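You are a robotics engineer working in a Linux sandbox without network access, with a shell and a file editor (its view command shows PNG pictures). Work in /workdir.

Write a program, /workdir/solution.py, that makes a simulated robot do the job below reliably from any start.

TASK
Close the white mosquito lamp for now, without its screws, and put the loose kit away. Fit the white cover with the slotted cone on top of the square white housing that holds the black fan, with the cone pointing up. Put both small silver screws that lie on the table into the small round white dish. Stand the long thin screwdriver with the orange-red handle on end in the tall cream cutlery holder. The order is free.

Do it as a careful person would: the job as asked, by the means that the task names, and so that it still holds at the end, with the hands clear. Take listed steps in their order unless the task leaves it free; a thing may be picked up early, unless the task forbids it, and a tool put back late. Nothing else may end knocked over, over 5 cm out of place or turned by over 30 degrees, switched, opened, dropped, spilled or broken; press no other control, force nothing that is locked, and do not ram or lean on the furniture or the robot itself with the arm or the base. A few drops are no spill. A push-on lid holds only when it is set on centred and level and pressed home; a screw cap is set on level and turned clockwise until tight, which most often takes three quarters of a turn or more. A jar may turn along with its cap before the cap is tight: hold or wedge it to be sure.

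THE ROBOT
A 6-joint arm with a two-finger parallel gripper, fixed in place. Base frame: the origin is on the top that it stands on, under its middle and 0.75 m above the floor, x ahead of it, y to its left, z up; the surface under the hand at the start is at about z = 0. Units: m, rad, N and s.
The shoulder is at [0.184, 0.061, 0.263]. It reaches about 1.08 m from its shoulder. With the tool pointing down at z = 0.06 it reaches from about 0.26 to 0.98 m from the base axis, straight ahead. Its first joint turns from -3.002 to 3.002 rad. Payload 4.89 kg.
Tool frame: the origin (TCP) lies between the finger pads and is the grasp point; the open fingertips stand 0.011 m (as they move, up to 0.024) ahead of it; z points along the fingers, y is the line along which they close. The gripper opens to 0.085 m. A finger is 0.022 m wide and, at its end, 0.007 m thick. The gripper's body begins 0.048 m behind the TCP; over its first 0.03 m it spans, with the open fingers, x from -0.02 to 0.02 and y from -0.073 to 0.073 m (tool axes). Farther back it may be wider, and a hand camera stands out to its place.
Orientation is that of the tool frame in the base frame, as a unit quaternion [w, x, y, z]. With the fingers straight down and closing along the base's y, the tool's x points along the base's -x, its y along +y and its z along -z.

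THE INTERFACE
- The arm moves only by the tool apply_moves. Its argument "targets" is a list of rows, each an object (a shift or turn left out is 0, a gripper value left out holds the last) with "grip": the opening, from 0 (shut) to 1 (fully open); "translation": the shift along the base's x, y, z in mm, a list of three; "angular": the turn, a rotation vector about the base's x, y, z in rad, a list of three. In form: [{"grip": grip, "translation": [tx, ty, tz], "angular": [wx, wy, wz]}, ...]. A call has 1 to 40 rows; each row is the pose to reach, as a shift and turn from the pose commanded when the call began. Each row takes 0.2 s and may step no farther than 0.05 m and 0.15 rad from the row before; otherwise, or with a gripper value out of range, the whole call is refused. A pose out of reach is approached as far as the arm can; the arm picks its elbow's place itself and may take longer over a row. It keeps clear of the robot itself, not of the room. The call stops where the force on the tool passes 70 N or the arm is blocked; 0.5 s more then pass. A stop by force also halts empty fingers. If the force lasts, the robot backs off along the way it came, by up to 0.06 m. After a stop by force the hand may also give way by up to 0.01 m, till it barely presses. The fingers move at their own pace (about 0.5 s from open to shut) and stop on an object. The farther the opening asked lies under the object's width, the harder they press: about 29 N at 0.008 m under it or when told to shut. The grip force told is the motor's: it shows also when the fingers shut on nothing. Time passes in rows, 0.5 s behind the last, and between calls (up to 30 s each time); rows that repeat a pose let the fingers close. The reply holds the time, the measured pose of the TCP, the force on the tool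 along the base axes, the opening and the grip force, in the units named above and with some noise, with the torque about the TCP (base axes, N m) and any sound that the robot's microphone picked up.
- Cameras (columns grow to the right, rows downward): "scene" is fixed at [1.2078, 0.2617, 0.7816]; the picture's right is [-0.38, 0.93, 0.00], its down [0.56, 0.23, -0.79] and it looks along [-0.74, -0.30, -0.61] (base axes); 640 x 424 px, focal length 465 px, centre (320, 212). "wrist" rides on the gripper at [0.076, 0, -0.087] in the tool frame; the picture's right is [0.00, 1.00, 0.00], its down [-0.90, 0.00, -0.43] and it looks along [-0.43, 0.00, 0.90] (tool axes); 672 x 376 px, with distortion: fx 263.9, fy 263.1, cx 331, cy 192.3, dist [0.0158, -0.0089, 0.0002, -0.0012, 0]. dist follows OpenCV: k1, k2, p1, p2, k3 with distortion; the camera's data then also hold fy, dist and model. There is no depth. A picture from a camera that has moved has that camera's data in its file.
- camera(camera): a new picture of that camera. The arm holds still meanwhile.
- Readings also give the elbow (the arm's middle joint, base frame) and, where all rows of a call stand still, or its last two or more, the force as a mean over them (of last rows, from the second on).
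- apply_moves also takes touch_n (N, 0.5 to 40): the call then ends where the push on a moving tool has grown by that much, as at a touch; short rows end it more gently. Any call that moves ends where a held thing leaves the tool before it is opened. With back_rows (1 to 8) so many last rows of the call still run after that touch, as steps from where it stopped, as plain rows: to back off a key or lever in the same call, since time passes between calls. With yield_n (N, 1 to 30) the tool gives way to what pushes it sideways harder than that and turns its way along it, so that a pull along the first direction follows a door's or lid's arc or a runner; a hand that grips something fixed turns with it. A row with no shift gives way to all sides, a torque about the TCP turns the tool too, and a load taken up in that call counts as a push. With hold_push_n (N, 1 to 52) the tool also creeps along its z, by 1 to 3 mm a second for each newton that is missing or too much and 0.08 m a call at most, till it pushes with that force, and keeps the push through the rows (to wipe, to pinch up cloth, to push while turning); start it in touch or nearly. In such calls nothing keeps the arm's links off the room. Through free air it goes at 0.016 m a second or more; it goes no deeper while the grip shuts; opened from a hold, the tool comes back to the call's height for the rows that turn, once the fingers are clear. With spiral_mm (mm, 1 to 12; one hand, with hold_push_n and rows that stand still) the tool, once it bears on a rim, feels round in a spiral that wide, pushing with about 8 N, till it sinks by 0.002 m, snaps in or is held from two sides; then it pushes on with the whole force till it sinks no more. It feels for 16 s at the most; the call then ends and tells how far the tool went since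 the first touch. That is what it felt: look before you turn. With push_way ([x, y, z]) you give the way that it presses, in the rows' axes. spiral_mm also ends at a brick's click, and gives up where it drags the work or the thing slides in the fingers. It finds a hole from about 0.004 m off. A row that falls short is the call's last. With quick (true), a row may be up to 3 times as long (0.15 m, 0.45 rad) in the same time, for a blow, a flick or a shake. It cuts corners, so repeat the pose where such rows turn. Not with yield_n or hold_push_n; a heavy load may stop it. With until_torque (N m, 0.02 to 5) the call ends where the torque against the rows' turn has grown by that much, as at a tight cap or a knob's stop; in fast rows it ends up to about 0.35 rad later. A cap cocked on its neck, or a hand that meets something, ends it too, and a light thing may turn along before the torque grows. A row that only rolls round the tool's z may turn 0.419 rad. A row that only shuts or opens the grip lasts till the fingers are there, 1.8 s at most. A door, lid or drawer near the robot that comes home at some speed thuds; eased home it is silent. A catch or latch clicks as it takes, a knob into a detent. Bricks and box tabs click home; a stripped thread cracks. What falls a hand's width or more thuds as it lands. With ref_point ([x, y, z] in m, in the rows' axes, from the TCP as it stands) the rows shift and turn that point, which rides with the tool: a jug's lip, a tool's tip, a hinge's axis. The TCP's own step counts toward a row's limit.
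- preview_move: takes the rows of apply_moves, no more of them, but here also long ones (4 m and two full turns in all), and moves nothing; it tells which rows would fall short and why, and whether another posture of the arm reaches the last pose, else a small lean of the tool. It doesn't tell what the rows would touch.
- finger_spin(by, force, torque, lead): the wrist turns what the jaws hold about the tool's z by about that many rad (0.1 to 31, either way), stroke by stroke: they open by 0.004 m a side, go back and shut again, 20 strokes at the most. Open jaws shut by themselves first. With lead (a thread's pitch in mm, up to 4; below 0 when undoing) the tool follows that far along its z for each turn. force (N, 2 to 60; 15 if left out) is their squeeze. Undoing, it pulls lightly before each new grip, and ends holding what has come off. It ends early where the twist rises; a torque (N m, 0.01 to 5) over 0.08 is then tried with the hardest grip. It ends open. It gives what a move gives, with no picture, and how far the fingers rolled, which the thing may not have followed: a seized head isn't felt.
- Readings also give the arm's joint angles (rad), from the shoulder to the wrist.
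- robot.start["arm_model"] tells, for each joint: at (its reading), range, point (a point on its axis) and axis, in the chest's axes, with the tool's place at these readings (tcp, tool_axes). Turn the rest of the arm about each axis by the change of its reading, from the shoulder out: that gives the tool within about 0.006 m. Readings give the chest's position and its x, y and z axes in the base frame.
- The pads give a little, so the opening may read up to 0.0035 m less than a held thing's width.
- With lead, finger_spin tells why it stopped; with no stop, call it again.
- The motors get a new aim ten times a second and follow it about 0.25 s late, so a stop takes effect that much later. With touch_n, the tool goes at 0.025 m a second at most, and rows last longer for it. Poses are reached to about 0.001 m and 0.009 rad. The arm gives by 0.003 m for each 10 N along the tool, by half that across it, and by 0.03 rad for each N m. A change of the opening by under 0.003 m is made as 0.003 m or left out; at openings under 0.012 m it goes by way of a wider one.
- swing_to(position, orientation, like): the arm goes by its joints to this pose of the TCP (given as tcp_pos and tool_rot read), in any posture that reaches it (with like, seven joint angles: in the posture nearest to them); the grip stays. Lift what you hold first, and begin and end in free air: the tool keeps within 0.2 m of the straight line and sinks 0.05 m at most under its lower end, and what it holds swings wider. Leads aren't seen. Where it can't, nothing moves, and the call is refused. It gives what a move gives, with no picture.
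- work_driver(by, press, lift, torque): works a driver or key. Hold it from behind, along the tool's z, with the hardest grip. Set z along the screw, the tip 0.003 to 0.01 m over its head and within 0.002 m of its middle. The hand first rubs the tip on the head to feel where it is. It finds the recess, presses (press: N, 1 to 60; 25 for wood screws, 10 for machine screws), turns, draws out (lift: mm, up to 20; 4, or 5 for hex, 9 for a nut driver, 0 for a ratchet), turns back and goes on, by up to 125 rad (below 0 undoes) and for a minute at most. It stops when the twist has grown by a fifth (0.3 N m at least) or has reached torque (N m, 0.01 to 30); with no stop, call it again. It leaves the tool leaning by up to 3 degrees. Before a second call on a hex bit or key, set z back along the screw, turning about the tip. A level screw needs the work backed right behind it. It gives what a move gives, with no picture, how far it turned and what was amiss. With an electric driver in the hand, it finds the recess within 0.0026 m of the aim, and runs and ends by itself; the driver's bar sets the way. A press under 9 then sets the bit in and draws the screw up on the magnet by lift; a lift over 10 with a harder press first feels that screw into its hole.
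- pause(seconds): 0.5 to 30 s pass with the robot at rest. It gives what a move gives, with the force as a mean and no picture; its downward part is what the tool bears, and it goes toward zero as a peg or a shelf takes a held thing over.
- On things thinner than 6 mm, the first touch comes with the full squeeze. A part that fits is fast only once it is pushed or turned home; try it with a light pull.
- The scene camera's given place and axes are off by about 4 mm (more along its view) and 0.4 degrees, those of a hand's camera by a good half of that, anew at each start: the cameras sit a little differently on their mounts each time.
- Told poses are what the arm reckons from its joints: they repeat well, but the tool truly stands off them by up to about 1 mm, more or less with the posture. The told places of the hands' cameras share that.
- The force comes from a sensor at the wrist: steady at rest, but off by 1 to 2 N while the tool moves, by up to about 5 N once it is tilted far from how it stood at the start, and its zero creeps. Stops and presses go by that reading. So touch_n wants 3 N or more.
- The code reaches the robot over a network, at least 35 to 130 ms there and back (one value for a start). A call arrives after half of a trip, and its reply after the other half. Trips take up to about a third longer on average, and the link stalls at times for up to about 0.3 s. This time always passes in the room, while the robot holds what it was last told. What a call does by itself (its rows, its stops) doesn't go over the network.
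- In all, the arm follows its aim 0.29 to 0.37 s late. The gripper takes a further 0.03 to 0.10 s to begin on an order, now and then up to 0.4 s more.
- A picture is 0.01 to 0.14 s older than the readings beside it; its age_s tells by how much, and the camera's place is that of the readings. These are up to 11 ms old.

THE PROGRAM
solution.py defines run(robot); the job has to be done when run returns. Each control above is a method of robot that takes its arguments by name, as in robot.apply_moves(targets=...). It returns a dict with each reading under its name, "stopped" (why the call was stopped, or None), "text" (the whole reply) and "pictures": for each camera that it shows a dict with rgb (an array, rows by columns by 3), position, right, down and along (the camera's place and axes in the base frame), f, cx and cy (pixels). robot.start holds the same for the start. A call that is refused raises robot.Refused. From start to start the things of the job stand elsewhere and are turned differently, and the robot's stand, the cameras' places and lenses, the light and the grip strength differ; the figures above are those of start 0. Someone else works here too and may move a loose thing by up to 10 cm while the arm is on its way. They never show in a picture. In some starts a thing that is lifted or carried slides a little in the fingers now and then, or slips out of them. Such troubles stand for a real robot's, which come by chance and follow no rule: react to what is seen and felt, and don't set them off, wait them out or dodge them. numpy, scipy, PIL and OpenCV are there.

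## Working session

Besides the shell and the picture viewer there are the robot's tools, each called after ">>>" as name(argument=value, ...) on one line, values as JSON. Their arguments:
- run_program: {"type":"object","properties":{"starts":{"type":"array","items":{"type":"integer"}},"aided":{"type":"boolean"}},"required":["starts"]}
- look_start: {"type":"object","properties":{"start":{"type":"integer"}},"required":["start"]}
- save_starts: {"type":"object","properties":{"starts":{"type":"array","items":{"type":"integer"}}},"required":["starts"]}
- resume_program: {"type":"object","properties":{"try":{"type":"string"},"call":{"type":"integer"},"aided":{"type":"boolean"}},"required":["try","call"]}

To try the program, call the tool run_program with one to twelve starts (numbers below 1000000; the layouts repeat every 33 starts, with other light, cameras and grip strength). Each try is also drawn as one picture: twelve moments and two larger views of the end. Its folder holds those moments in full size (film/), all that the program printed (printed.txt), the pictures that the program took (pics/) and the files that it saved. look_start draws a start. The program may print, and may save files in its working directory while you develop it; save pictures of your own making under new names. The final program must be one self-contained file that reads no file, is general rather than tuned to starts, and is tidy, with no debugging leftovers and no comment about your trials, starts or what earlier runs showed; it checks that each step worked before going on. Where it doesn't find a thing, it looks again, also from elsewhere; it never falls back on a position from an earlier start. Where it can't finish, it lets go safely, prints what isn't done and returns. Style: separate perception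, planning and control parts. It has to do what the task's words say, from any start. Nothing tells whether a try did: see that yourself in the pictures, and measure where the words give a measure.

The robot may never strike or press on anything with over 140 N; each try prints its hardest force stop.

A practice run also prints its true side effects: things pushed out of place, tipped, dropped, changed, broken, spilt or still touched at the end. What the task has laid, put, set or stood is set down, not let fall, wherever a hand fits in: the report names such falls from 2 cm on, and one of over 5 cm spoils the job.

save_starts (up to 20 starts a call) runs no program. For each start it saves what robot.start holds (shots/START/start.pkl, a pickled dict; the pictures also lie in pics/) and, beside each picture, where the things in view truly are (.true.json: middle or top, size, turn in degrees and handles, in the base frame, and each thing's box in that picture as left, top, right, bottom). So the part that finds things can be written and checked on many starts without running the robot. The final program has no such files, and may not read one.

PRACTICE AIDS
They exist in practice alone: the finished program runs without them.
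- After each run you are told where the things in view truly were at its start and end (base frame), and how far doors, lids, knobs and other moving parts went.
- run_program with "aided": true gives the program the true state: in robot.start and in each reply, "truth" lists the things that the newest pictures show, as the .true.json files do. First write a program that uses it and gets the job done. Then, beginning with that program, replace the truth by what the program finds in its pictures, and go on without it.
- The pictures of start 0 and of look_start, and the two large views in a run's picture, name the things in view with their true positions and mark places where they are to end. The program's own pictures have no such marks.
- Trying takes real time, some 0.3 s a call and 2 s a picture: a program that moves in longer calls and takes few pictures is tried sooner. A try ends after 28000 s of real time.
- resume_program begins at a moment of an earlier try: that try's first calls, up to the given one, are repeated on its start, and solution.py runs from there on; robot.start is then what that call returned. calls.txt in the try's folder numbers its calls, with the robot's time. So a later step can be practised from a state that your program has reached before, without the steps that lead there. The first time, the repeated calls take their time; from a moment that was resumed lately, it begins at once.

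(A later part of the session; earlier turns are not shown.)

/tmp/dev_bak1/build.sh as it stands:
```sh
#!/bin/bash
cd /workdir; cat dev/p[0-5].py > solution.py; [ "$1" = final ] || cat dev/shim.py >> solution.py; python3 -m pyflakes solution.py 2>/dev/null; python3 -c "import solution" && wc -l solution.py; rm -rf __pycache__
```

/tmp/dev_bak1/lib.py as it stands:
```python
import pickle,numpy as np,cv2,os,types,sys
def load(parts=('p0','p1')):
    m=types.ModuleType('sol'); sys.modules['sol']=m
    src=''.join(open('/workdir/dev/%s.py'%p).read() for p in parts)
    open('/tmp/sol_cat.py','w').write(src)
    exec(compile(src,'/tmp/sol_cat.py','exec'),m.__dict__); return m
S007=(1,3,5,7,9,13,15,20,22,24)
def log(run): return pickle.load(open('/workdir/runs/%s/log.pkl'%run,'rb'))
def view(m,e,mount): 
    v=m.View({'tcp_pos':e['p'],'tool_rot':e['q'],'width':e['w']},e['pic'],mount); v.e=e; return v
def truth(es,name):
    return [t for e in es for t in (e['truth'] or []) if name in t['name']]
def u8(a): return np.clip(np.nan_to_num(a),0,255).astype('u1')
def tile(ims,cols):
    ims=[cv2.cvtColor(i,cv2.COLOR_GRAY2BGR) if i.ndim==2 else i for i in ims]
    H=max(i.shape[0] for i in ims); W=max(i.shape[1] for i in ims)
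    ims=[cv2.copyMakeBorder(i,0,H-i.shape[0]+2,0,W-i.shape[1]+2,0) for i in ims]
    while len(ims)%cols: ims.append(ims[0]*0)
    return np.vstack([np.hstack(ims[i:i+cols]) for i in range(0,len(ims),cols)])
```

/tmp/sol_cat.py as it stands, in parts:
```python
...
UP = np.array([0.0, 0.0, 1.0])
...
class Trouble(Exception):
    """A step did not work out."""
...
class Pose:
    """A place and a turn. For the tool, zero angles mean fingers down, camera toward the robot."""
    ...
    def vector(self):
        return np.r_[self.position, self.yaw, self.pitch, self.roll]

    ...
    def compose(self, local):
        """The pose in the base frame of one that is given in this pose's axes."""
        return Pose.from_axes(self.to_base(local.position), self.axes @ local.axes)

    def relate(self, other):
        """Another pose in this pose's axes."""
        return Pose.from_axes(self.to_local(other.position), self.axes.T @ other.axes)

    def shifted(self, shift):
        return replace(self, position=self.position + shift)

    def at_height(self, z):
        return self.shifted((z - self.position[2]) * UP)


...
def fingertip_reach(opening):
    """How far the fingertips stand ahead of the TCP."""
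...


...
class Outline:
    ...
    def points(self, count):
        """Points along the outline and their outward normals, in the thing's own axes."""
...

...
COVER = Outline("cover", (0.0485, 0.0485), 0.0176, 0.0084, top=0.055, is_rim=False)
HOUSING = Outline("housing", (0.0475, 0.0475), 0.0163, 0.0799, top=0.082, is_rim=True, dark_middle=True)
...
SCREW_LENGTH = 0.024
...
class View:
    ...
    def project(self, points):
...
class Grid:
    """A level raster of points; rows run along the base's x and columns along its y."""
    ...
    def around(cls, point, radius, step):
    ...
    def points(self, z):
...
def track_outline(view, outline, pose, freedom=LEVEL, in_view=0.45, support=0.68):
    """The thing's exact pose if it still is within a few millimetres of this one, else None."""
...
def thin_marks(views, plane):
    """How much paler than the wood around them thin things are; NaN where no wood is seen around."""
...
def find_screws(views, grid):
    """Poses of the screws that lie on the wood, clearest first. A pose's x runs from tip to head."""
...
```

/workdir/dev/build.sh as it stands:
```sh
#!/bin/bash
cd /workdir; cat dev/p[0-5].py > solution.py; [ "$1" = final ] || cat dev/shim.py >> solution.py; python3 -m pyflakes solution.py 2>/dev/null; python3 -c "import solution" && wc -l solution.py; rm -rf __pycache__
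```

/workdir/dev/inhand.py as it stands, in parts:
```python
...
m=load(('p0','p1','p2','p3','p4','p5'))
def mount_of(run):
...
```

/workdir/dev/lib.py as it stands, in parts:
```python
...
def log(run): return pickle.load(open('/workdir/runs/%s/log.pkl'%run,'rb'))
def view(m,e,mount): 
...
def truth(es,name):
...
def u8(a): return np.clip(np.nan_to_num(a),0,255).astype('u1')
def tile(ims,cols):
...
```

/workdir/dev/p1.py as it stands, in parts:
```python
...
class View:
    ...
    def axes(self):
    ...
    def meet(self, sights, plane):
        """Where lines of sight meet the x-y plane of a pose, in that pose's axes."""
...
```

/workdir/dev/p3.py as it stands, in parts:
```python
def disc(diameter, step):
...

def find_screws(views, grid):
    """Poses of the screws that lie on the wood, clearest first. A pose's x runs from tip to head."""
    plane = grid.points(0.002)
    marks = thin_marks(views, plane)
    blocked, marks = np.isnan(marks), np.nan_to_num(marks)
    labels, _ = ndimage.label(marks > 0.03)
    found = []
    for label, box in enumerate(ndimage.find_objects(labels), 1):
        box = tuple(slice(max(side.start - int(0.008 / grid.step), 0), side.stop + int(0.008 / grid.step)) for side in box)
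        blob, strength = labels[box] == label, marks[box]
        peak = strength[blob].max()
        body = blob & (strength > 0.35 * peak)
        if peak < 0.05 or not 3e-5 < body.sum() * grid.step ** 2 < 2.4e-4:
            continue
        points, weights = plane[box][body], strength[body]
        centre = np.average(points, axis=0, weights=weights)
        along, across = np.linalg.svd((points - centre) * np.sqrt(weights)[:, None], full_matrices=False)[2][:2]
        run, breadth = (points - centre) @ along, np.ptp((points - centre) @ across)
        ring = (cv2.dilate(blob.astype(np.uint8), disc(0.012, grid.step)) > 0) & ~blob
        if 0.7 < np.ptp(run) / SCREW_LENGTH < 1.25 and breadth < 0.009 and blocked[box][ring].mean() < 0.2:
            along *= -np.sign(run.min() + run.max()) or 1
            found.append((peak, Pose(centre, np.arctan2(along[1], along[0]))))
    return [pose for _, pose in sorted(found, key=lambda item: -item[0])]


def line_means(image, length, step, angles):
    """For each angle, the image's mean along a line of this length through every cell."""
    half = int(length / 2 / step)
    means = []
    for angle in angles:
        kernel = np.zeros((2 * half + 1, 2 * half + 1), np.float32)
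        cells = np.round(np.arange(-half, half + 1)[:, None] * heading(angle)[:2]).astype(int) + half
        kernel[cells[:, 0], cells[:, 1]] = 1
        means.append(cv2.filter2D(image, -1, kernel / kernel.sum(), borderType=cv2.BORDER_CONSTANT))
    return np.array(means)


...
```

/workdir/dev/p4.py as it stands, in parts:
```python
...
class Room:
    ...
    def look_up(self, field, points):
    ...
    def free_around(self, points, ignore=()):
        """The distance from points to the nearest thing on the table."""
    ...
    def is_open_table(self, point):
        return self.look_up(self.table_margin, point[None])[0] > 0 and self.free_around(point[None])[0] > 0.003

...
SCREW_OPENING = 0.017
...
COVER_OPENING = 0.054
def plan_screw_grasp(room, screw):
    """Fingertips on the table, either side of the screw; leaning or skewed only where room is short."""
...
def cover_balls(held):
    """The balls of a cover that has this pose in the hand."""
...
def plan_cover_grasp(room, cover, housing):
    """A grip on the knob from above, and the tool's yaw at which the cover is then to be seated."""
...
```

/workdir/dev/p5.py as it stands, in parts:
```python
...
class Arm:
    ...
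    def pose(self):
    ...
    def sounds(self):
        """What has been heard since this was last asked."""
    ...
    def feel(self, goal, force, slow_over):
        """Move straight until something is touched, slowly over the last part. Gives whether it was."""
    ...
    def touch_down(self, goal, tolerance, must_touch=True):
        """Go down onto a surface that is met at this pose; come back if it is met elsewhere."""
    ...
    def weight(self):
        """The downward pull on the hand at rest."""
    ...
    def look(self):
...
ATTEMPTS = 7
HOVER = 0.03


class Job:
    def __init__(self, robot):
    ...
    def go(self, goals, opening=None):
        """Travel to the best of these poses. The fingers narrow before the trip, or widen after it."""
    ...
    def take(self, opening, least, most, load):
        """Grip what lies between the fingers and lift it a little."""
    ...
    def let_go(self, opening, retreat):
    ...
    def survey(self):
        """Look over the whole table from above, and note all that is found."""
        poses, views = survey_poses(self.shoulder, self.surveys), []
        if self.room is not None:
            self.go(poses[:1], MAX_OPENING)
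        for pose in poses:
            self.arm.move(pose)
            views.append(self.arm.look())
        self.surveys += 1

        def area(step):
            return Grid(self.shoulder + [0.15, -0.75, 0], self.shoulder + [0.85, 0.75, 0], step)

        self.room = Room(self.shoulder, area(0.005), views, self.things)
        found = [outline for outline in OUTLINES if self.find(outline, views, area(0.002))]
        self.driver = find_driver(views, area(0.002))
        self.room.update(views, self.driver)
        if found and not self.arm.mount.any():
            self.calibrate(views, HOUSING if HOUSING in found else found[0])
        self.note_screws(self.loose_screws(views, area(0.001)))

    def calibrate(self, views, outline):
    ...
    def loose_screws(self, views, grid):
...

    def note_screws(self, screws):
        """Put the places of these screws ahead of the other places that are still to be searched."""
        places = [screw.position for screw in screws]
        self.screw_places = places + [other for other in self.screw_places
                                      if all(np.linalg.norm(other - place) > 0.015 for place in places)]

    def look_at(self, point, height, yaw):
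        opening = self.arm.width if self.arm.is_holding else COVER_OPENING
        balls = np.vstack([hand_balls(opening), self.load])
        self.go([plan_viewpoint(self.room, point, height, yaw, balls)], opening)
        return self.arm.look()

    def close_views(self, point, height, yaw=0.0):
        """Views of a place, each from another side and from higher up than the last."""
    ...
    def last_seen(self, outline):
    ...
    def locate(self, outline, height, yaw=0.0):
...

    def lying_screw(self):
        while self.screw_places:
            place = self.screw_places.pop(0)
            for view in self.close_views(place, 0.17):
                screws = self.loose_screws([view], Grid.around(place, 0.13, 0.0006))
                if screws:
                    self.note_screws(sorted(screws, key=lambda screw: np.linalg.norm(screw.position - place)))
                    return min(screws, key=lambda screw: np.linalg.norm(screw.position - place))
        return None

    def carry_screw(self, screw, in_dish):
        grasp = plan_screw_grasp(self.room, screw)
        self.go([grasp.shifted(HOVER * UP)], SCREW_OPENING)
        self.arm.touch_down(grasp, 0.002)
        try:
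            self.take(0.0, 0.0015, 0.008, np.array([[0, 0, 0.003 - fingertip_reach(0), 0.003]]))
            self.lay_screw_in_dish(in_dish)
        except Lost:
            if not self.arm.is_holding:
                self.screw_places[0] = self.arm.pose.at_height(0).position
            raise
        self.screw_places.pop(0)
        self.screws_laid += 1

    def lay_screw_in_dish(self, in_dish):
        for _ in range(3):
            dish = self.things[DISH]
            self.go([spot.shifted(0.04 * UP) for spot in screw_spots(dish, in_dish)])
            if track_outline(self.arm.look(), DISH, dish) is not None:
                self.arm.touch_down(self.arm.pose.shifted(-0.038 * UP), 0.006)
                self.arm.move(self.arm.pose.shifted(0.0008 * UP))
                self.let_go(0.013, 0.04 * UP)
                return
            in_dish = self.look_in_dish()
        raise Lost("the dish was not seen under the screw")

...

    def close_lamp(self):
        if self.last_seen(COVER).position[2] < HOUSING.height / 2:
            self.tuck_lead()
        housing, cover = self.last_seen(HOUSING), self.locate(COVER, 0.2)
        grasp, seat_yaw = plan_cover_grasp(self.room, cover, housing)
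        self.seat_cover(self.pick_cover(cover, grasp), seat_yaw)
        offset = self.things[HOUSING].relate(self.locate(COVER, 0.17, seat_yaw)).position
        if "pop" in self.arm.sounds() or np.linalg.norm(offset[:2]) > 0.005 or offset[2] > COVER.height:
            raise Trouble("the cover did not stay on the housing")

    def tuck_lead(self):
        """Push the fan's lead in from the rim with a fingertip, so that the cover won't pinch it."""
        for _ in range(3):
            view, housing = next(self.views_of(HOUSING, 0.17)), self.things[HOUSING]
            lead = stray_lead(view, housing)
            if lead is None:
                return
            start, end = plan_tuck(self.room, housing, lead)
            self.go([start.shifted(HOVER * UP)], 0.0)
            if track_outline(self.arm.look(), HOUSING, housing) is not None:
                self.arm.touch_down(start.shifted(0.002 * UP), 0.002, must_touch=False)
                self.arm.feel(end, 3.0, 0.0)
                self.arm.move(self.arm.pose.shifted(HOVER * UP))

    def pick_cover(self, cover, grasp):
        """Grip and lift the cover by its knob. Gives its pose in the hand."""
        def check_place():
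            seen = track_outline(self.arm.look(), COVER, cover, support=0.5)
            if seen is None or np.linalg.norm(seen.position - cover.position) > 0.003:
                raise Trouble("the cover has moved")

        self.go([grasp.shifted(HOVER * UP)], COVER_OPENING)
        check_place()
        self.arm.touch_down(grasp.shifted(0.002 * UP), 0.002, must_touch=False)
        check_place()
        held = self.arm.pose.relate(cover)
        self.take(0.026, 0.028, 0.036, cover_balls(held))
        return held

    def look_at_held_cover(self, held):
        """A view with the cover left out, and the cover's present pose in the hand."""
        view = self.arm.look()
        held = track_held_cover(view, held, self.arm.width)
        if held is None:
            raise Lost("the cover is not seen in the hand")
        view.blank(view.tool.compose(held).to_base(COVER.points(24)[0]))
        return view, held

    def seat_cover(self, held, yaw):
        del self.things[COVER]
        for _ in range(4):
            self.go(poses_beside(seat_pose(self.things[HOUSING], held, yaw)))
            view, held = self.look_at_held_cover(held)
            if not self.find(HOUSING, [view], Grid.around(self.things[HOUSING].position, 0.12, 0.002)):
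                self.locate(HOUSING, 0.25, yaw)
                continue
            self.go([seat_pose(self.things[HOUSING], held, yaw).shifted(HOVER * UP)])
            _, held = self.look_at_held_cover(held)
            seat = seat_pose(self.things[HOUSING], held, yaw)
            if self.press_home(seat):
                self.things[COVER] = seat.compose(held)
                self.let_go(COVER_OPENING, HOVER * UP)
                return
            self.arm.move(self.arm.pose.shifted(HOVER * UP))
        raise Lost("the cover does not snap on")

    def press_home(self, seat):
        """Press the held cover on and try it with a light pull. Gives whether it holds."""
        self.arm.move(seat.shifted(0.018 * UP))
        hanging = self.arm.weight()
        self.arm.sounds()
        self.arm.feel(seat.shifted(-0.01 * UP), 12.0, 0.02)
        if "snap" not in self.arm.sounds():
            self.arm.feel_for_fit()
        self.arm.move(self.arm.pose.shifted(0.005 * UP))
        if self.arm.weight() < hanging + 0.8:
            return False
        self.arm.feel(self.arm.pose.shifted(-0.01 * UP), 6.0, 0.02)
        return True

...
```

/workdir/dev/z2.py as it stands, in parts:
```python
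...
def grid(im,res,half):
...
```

```bash
cd /workdir && cat dev/inhand.py | head -30; cat > dev/t8.py <<'E'
import sys; sys.path.insert(0,'/workdir/dev')
from inhand import *
run='022_start25'; L=log(run); mo=mount_of(run); ims=[]
for i,place in ((65,(0.65,-0.108)),(85,(0.745,-0.084))):
    v=view(m,L[i],mo); g=m.Grid.around(np.array([*place,0]),0.13,0.0006)
    im=cv2.cvtColor(L[i]['pic']['rgb'],cv2.COLOR_RGB2BGR).copy()
    for s in m.find_screws([v],g):
        print(i,s.vector[:4]); cv2.circle(im,tuple(int(a) for a in v.project(s.position)),16,(0,255,0),1)
    ims.append(im); mk=m.thin_marks([v],g.points(0.002)); a=cv2.cvtColor(u8(mk*1500),cv2.COLOR_GRAY2BGR); a[np.isnan(mk)]=(90,0,0); ims.append(a)
cv2.imwrite('dev/m1.png',tile(ims,2))
E
python3 dev/t8.py
```

```text
import sys; sys.path.insert(0,'/workdir/dev')
from lib import *
np.set_printoptions(precision=4,suppress=True,linewidth=200)
m=load(('p0','p1','p2','p3','p4','p5'))
def mount_of(run):
    f='/workdir/runs/%s/mount.pkl'%run
    if not os.path.exists(f):
        import replay
        _,job,_=replay.job_at(run,35); pickle.dump(job.arm.mount,open(f,'wb'))
    return pickle.load(open(f,'rb'))
def true_cover(e):
    t=truth([e],'cone cover')[0]; return m.Pose(np.array(t['centre'])+[0,0,0.0084-0.0275],np.radians(t['yaw']))
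def draw(v,outline,pose,im,col):
    for u in v.project(pose.to_base(outline.points(120)[0])): cv2.circle(im,(int(round(u[0]*8)),int(round(u[1]*8))),5,col,-1,cv2.LINE_AA,3)
65 [ 0.6482 -0.1089  0.002  -2.9788]
65 [ 0.7414 -0.0839  0.002   1.569 ]
85 [ 0.6821 -0.014   0.002  -2.6731]
```

View /workdir/dev/m1.png

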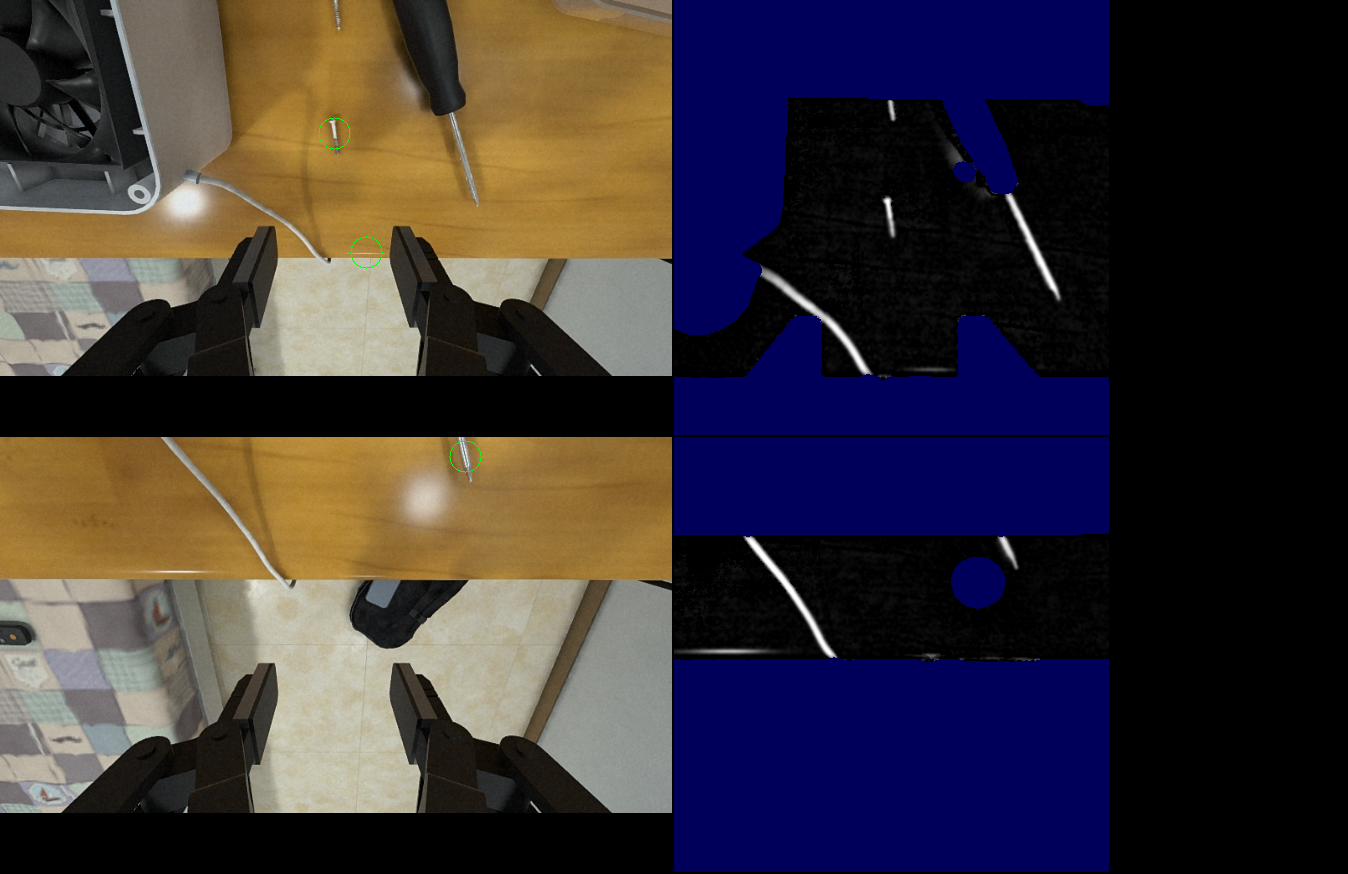

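```bash
cd /workdir && python3 - <<'E'
import sys,glob; sys.path.insert(0,'dev')
from lib import *
for r in sorted(os.listdir('runs')):
    if r<'019' or not os.path.exists('runs/%s/log.pkl'%r): continue
    L=log(r)
    for i,e in enumerate(L):
        if 'seat_cover' in e['tag'] and 'release' in e['tag']:
            c=lambda k:(np.array(truth([L[k]],'cone cover')[0]['centre'])*1000 if truth([L[k]],'cone cover') else np.zeros(3))
            print(r,i,'w%.1f'%(L[i-1]['w']*1e3),'z%.1f'%(L[i-1]['p'][2]*1e3),c(i)-c(i-1),c(i+1)-c(i),L[i]['heard'])
E
```

```text
019_start11 144 w32.8 z146.7 [0. 0. 0.] [0. 0. 0.] None
019_start12 140 w32.9 z146.7 [ 0.  0. -1.] [0. 0. 0.] None
019_start14 161 w32.4 z147.0 [ 0.  1. -1.] [0. 0. 0.] None
019_start2 163 w32.4 z146.5 [0. 0. 0.] [0. 0. 0.] None
019_start4 167 w32.8 z147.1 [0. 0. 0.] [0. 0. 0.] None
020_start15 141 w32.4 z147.1 [ 0.  2. -1.] [0. 0. 0.] None
020_start16 152 w32.4 z146.3 [0. 0. 0.] [0. 0. 0.] None
020_start19 328 w32.4 z146.9 [0. 0. 0.] [0. 0. 0.] None
020_start25 202 w32.8 z147.1 [ 0.  1. -1.] [0. 0. 0.] None
020_start7 149 w32.9 z146.4 [0. 0. 0.] [0. 0. 0.] None
022_start19 139 w32.4 z145.8 [-2.  9.  0.] [0. 0. 0.] None
022_start22 140 w32.1 z149.7 [ 0.  0. -1.] [0. 0. 0.] None
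022_start25 172 w32.8 z146.3 [0. 0. 0.] [0. 0. 0.] None
```

```bash
cd /workdir && cp -r dev /tmp/dev_bak2 && python3 - <<'E'
import re
p='dev/p3.py'; s=open(p).read()
old=s[s.index('def find_screws('):s.index('def line_means(')]
new='''def find_screws(views, grid):
    """Poses of the screws that lie on the wood, clearest first. A pose's x runs from tip to head."""
    plane, margin = grid.points(0.002), int(0.008 / grid.step)
    marks = thin_marks(views, plane)
    hidden, marks = np.isnan(marks), np.nan_to_num(marks)
    labels, _ = ndimage.label(marks > 0.03)
    found = []
    for label, box in enumerate(ndimage.find_objects(labels), 1):
        box = tuple(slice(max(side.start - margin, 0), side.stop + margin) for side in box)
        blob, strength = labels[box] == label, marks[box]
        peak = strength[blob].max()
        body = blob & (strength > 0.35 * peak)
        if peak < 0.05 or not 3e-5 < body.sum() * grid.step ** 2 < 2.4e-4:
            continue
        points, weights = plane[box][body], strength[body]
        centre = np.average(points, axis=0, weights=weights)
        along, across = np.linalg.svd((points - centre) * np.sqrt(weights)[:, None], full_matrices=False)[2][:2]
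        run, breadth = (points - centre) @ along, np.ptp((points - centre) @ across)
        has_the_size = (0.7 < np.ptp(run) / SCREW_LENGTH < 1.25 and breadth < 0.009
                        and np.ptp(plane[box][blob] @ along) < 1.5 * SCREW_LENGTH)
        ring = (cv2.dilate(blob.astype(np.uint8), disc(0.012, grid.step)) > 0) & ~blob
        past_ends = centre + np.outer([run.min() - 0.003, run.max() + 0.003], along)
        lies_free = hidden[box][ring].mean() < 0.2 and grid.read(~hidden, past_ends).all()
        if has_the_size and lies_free:
            along *= -np.sign(run.min() + run.max()) or 1
            found.append((peak, Pose(centre, np.arctan2(along[1], along[0]))))
    return [pose for _, pose in sorted(found, key=lambda item: -item[0])]


'''
s=s.replace(old,new); open(p,'w').write(s)
p='dev/p1.py'; s=open(p).read()
s+='''
    def read(self, field, points):
        """A field's values in the cells nearest to these points; zero off the grid."""
        return ndimage.map_coordinates(field, ((points[:, :2] - self.low) / self.step).T, order=0)
'''
open(p,'w').write(s)
E
cat > dev/t9.py <<'E'
import sys; sys.path.insert(0,'/workdir/dev')
from inhand import *
from multiprocessing import Pool
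import importlib.util
old=types.ModuleType('old'); sys.modules['old']=old
exec(compile(''.join(open('/tmp/dev_bak2/p%d.py'%i).read() for i in range(4)),'old','exec'),old.__dict__)
def one(run):
    L=log(run); out=[]
    try: mo=mount_of(run)
    except Exception as ex: return [run+' nomount']
    st=dict(o=[0,0,0],n=[0,0,0])
    for i,e in enumerate(L):
        if e['call']!='camera' or 'survey' in e['tag'] and 'calib' not in e['tag']: continue
        v=view(m,e,mo); c=v.meet(np.array([[0,0,1.]]),m.Pose(np.zeros(3)))[0]
        if v.axes[2,2]>-0.7: continue
        g=m.Grid.around(c,0.15,0.0006)
        T=[np.array(t['centre']) for t in truth(L[max(i-3,0):i+4],'long screw')]+([np.array([.58,-.108,0]),np.array([.65,-.108,0])] if 0 else [])
        res={}
        for k,mod in (('o',old),('n',m)):
            S=mod.find_screws([v],g); good=[s for s in S if any(np.linalg.norm((s.position-t)[:2])<0.006 for t in T)]
            st[k][0]+=len(good); st[k][1]+=len(S)-len(good)
            if 'lying_screw' in e['tag']: st[k][2]+=len(good)
            if k=='n': out+=['   FP %s %d %s %s'%(run,i,e['tag'].split('/')[1],s.vector[:2]) for s in S if not any(s is q for q in good)]
    return [run+' '+str(st)]+out
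if __name__=='__main__':
    for o in Pool(6).map(one,sys.argv[1:]): print('\n'.join(o))
E
nproc; time python3 dev/t9.py $(ls runs | grep -E '^(019|020|022)') 2>&1 | tail -70
```

```text
2
019_start11 {'o': [5, 3, 2], 'n': [5, 1, 2]}
   FP 019_start11 65 lying_screw [ 0.6232 -0.0622]
019_start12 {'o': [5, 3, 2], 'n': [5, 3, 2]}
   FP 019_start12 33 calibrate [ 0.4073 -0.2395]
   FP 019_start12 74 carry_screw [0.7414 0.2272]
   FP 019_start12 94 carry_screw [0.7396 0.2357]
019_start14 {'o': [7, 4, 3], 'n': [7, 3, 3]}
   FP 019_start14 59 <genexpr> [ 0.5587 -0.0874]
   FP 019_start14 62 look_in_dish [0.7407 0.2944]
   FP 019_start14 108 carry_screw [0.7415 0.2256]
019_start16 {'o': [5, 1, 2], 'n': [5, 0, 2]}
019_start2 {'o': [5, 0, 2], 'n': [5, 0, 2]}
019_start4 {'o': [6, 3, 2], 'n': [6, 1, 2]}
   FP 019_start4 45 pick_driver [0.7234 0.155 ]
020_start15 {'o': [6, 4, 2], 'n': [6, 2, 2]}
   FP 020_start15 60 <genexpr> [0.7264 0.2435]
   FP 020_start15 66 lying_screw [ 0.6199 -0.013 ]
020_start16 {'o': [6, 1, 3], 'n': [6, 1, 3]}
   FP 020_start16 33 calibrate [ 0.4058 -0.1931]
020_start19 {'o': [5, 2, 2], 'n': [5, 1, 2]}
   FP 020_start19 321 seat_cover [ 0.4133 -0.3103]
020_start22 {'o': [6, 5, 3], 'n': [6, 3, 3]}
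   FP 020_start22 30 calibrate [ 0.574  -0.1091]
   FP 020_start22 45 pick_driver [0.7234 0.1543]
   FP 020_start22 86 lying_screw [ 0.6194 -0.0645]
020_start25 {'o': [7, 4, 3], 'n': [7, 1, 3]}
   FP 020_start25 60 <genexpr> [ 0.5552 -0.0787]
020_start7 {'o': [5, 3, 2], 'n': [5, 2, 2]}
   FP 020_start7 65 lying_screw [ 0.6186 -0.0643]
   FP 020_start7 74 carry_screw [0.7416 0.2242]
022_start19 {'o': [6, 0, 3], 'n': [6, 0, 3]}
022_start22 {'o': [6, 2, 2], 'n': [6, 2, 2]}
   FP 022_start22 65 lying_screw [ 0.6176 -0.0657]
   FP 022_start22 125 pick_cover [ 0.3859 -0.3964]
022_start25 {'o': [6, 8, 2], 'n': [6, 2, 2]}
   FP 022_start25 59 <genexpr> [ 0.5553 -0.0801]
   FP 022_start25 65 lying_screw [ 0.7415 -0.0837]
real	2m14.258s
user	4m4.831s
sys	0m11.872s
```

```bash
cd /workdir && python3 - <<'E'
p='dev/p5.py'; s=open(p).read()
def rep(a,b):
    global s
    assert s.count(a)==1,(s.count(a),a); s=s.replace(a,b)
rep('''        self.note_screws(self.loose_screws(views, area(0.001)))
''','''        for screw in reversed(self.loose_screws(views, area(0.001))):
            self.screw_places = [screw.position] + self.places_without(screw)
''')
rep(s[s.index('    def note_screws('):s.index('    def look_at(')],'''    def places_without(self, screw):
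        """The places that are still to be searched for screws, but for this screw's."""
        return [place for place in self.screw_places if np.linalg.norm(screw.position - place) > 0.01]

''')
rep(s[s.index('    def lying_screw('):s.index('    def lay_screw_in_dish(')],'''    def lying_screw(self):
        """A screw that a close view shows where another view has shown it too, unlike a glint; or None."""
        for _ in range(ATTEMPTS):
            if not self.screw_places:
                break
            place = self.screw_places[0]
            for view in self.close_views(place, 0.17):
                screws = self.loose_screws([view], Grid.around(place, 0.13, 0.0006))
                for screw in sorted(screws, key=lambda screw: np.linalg.norm(screw.position - place)):
                    if len(self.places_without(screw)) < len(self.screw_places):
                        return screw
                    self.screw_places.append(screw.position)
            self.screw_places.pop(0)
        return None

    def carry_screw(self, screw, in_dish):
        grasp = plan_screw_grasp(self.room, screw)
        self.go([grasp.shifted(HOVER * UP)], SCREW_OPENING)
        self.arm.touch_down(grasp, 0.002)
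        try:
            self.take(0.0, 0.0015, 0.008, np.array([[0, 0, 0.003 - fingertip_reach(0), 0.003]]))
            self.lay_screw_in_dish(in_dish)
        except Lost:
            if not self.arm.is_holding:
                self.screw_places = [self.arm.pose.at_height(0).position] + self.places_without(screw)
            raise
        self.screw_places = self.places_without(screw)
        self.screws_laid += 1

''')
rep(s[s.index('    def close_lamp('):s.index('    def tuck_lead(')],'''    def close_lamp(self):
        if self.last_seen(COVER).position[2] < HOUSING.height / 2:
            self.tuck_lead()
        housing, cover = self.last_seen(HOUSING), self.locate(COVER, 0.2)
        grasp, seat_yaw = plan_cover_grasp(self.room, cover, housing)
        self.reach_for_cover(cover, grasp)
        empty, held = self.arm.weight(), self.arm.pose.relate(cover)
        self.take(0.026, 0.028, 0.036, cover_balls(held))
        if cover.position[2] > HOUSING.height / 2 and self.arm.weight() > empty + LAMP_PULL + COVER_WEIGHT:
            self.things[HOUSING] = cover.at_height(HOUSING.height)  # It hangs on the cover, which thus is fast.
            self.arm.feel(self.taken_from.shifted(-0.005 * UP), 6.0, 0.015)
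        else:
            self.seat_cover(held, seat_yaw)
        self.let_go(COVER_OPENING, HOVER * UP)
        offset = self.things[HOUSING].relate(self.locate(COVER, 0.17, self.arm.pose.yaw)).position
        if "pop" in self.arm.sounds() or np.linalg.norm(offset[:2]) > 0.005 or abs(offset[2]) > COVER.height:
            raise Trouble("the cover may not have stayed on the housing")

''')
rep(s[s.index('    def pick_cover('):s.index('    def look_at_held_cover(')],'''    def reach_for_cover(self, cover, grasp):
        """Bring the open fingers round the cover's knob."""
        def check_place():
            seen = track_outline(self.arm.look(), COVER, cover, support=0.5)
            if seen is None or np.linalg.norm(seen.position - cover.position) > 0.003:
                raise Trouble("the cover has moved")

        self.go([grasp.shifted(HOVER * UP)], COVER_OPENING)
        check_place()
        self.arm.touch_down(grasp.shifted(0.002 * UP), 0.002, must_touch=False)
        check_place()

''')
rep('''                self.things[COVER] = seat.compose(held)
                self.let_go(COVER_OPENING, HOVER * UP)
''','''                self.things[COVER] = seat.compose(held)
''')
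rep('hanging + 0.8','hanging + LAMP_PULL')
rep('''HOVER = 0.03
''','''HOVER = 0.03
COVER_WEIGHT = 0.45
LAMP_PULL = 0.8
''')
rep('''    def seat_cover(self, held, yaw):
''','''    def seat_cover(self, held, yaw):
        """Bring the held cover over the housing and press it home."""
''')
open(p,'w').write(s)
p='dev/p4.py'; s=open(p).read()
rep('''        return self.look_up(self.table_margin, point[None])[0] > 0 and self.free_around(point[None])[0] > 0.003''',
'''        return self.look_up(self.table_margin, point[None])[0] > 0.008 and self.free_around(point[None])[0] > 0.003''')
open(p,'w').write(s)
E
dev/build.sh; cat dev/t7.py
```

```text
1494 solution.py
import sys,glob; sys.path.insert(0,'/workdir/dev')
from inhand import *
sh=np.array([0.06,0,0.263])
def area(step): return m.Grid(sh+[0.15,-0.75,0],sh+[0.85,0.75,0],step)
def sets(run):
    L=log(run); out=[[]]; last=None
    for i,e in enumerate(L):
        if e['call']=='camera' and 'survey' in e['tag'] and 'calib' not in e['tag']:
            if last is not None and i-last>3: out.append([])
            out[-1].append(e); last=i
    return out[:2]
def one(run):
  txt=''
  for k,es in enumerate(sets(run)):
    vs=[view(m,e,np.zeros(6)) for e in es]; room=m.Room(sh,area(0.005),vs,{})
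    for o,name in ((m.COVER,'cone cover'),(m.DISH,'small dish'),(m.HOUSING,'housing'),(m.HOLDER,'cutlery')):
      t=truth(es,name); t=np.array(t[0]['centre'][:2]) if t else np.zeros(2)
      for g in m.propose_outlines(vs,o,area(0.002)):
        j=m.fit_outline(vs,o,g); s=m.fit_outline([j.view],o,j.pose)
        ok=np.linalg.norm(j.pose.position[:2]-t)<0.01
        pts,n=o.points(32); ring=j.pose.to_base(pts+n*(o.blur+0.005)); tall=room.look_up(room.heights, ring) > 0.03; op=(room.look_up(room.table_margin, ring) > 0)&~tall
        wood=np.mean(s.view.sample(s.pose.to_base(pts+n*0.006)[None],s.view.paleness)<0.24)
        if (ok and (s.support<0.85 or op.mean()<0.5 or wood<0.4)) or (not ok and s.in_view>0.55 and s.support>0.66 and m.has_the_look(s,o)):
            txt+='%s/%d %s %s %s view %.2f sup %.2f open %.2f tall %.2f wood %.2f\n'%(run,k,o.name,'TRUE ' if ok else 'false',j.pose.position[:2].round(2),s.in_view,s.support,op.mean(),tall.mean(),wood)
  return txt
if __name__=='__main__':
    from multiprocessing import Pool
    with Pool(2) as p: print(''.join(p.map(one,sys.argv[1:])))
```

```bash
cd /workdir && python3 - <<'E'
p='dev/p5.py'; s=open(p).read()
a='''            self.things[HOUSING] = cover.at_height(HOUSING.height)  # It hangs on the cover, which thus is fast.
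'''
b='''            # The housing hangs on the cover, so that is fast already.
            self.things[HOUSING] = Pose(cover.at_height(HOUSING.height).position, cover.yaw)
'''
assert a in s; open(p,'w').write(s.replace(a,b))
E
dev/build.sh
```

```text
1495 solution.py
```

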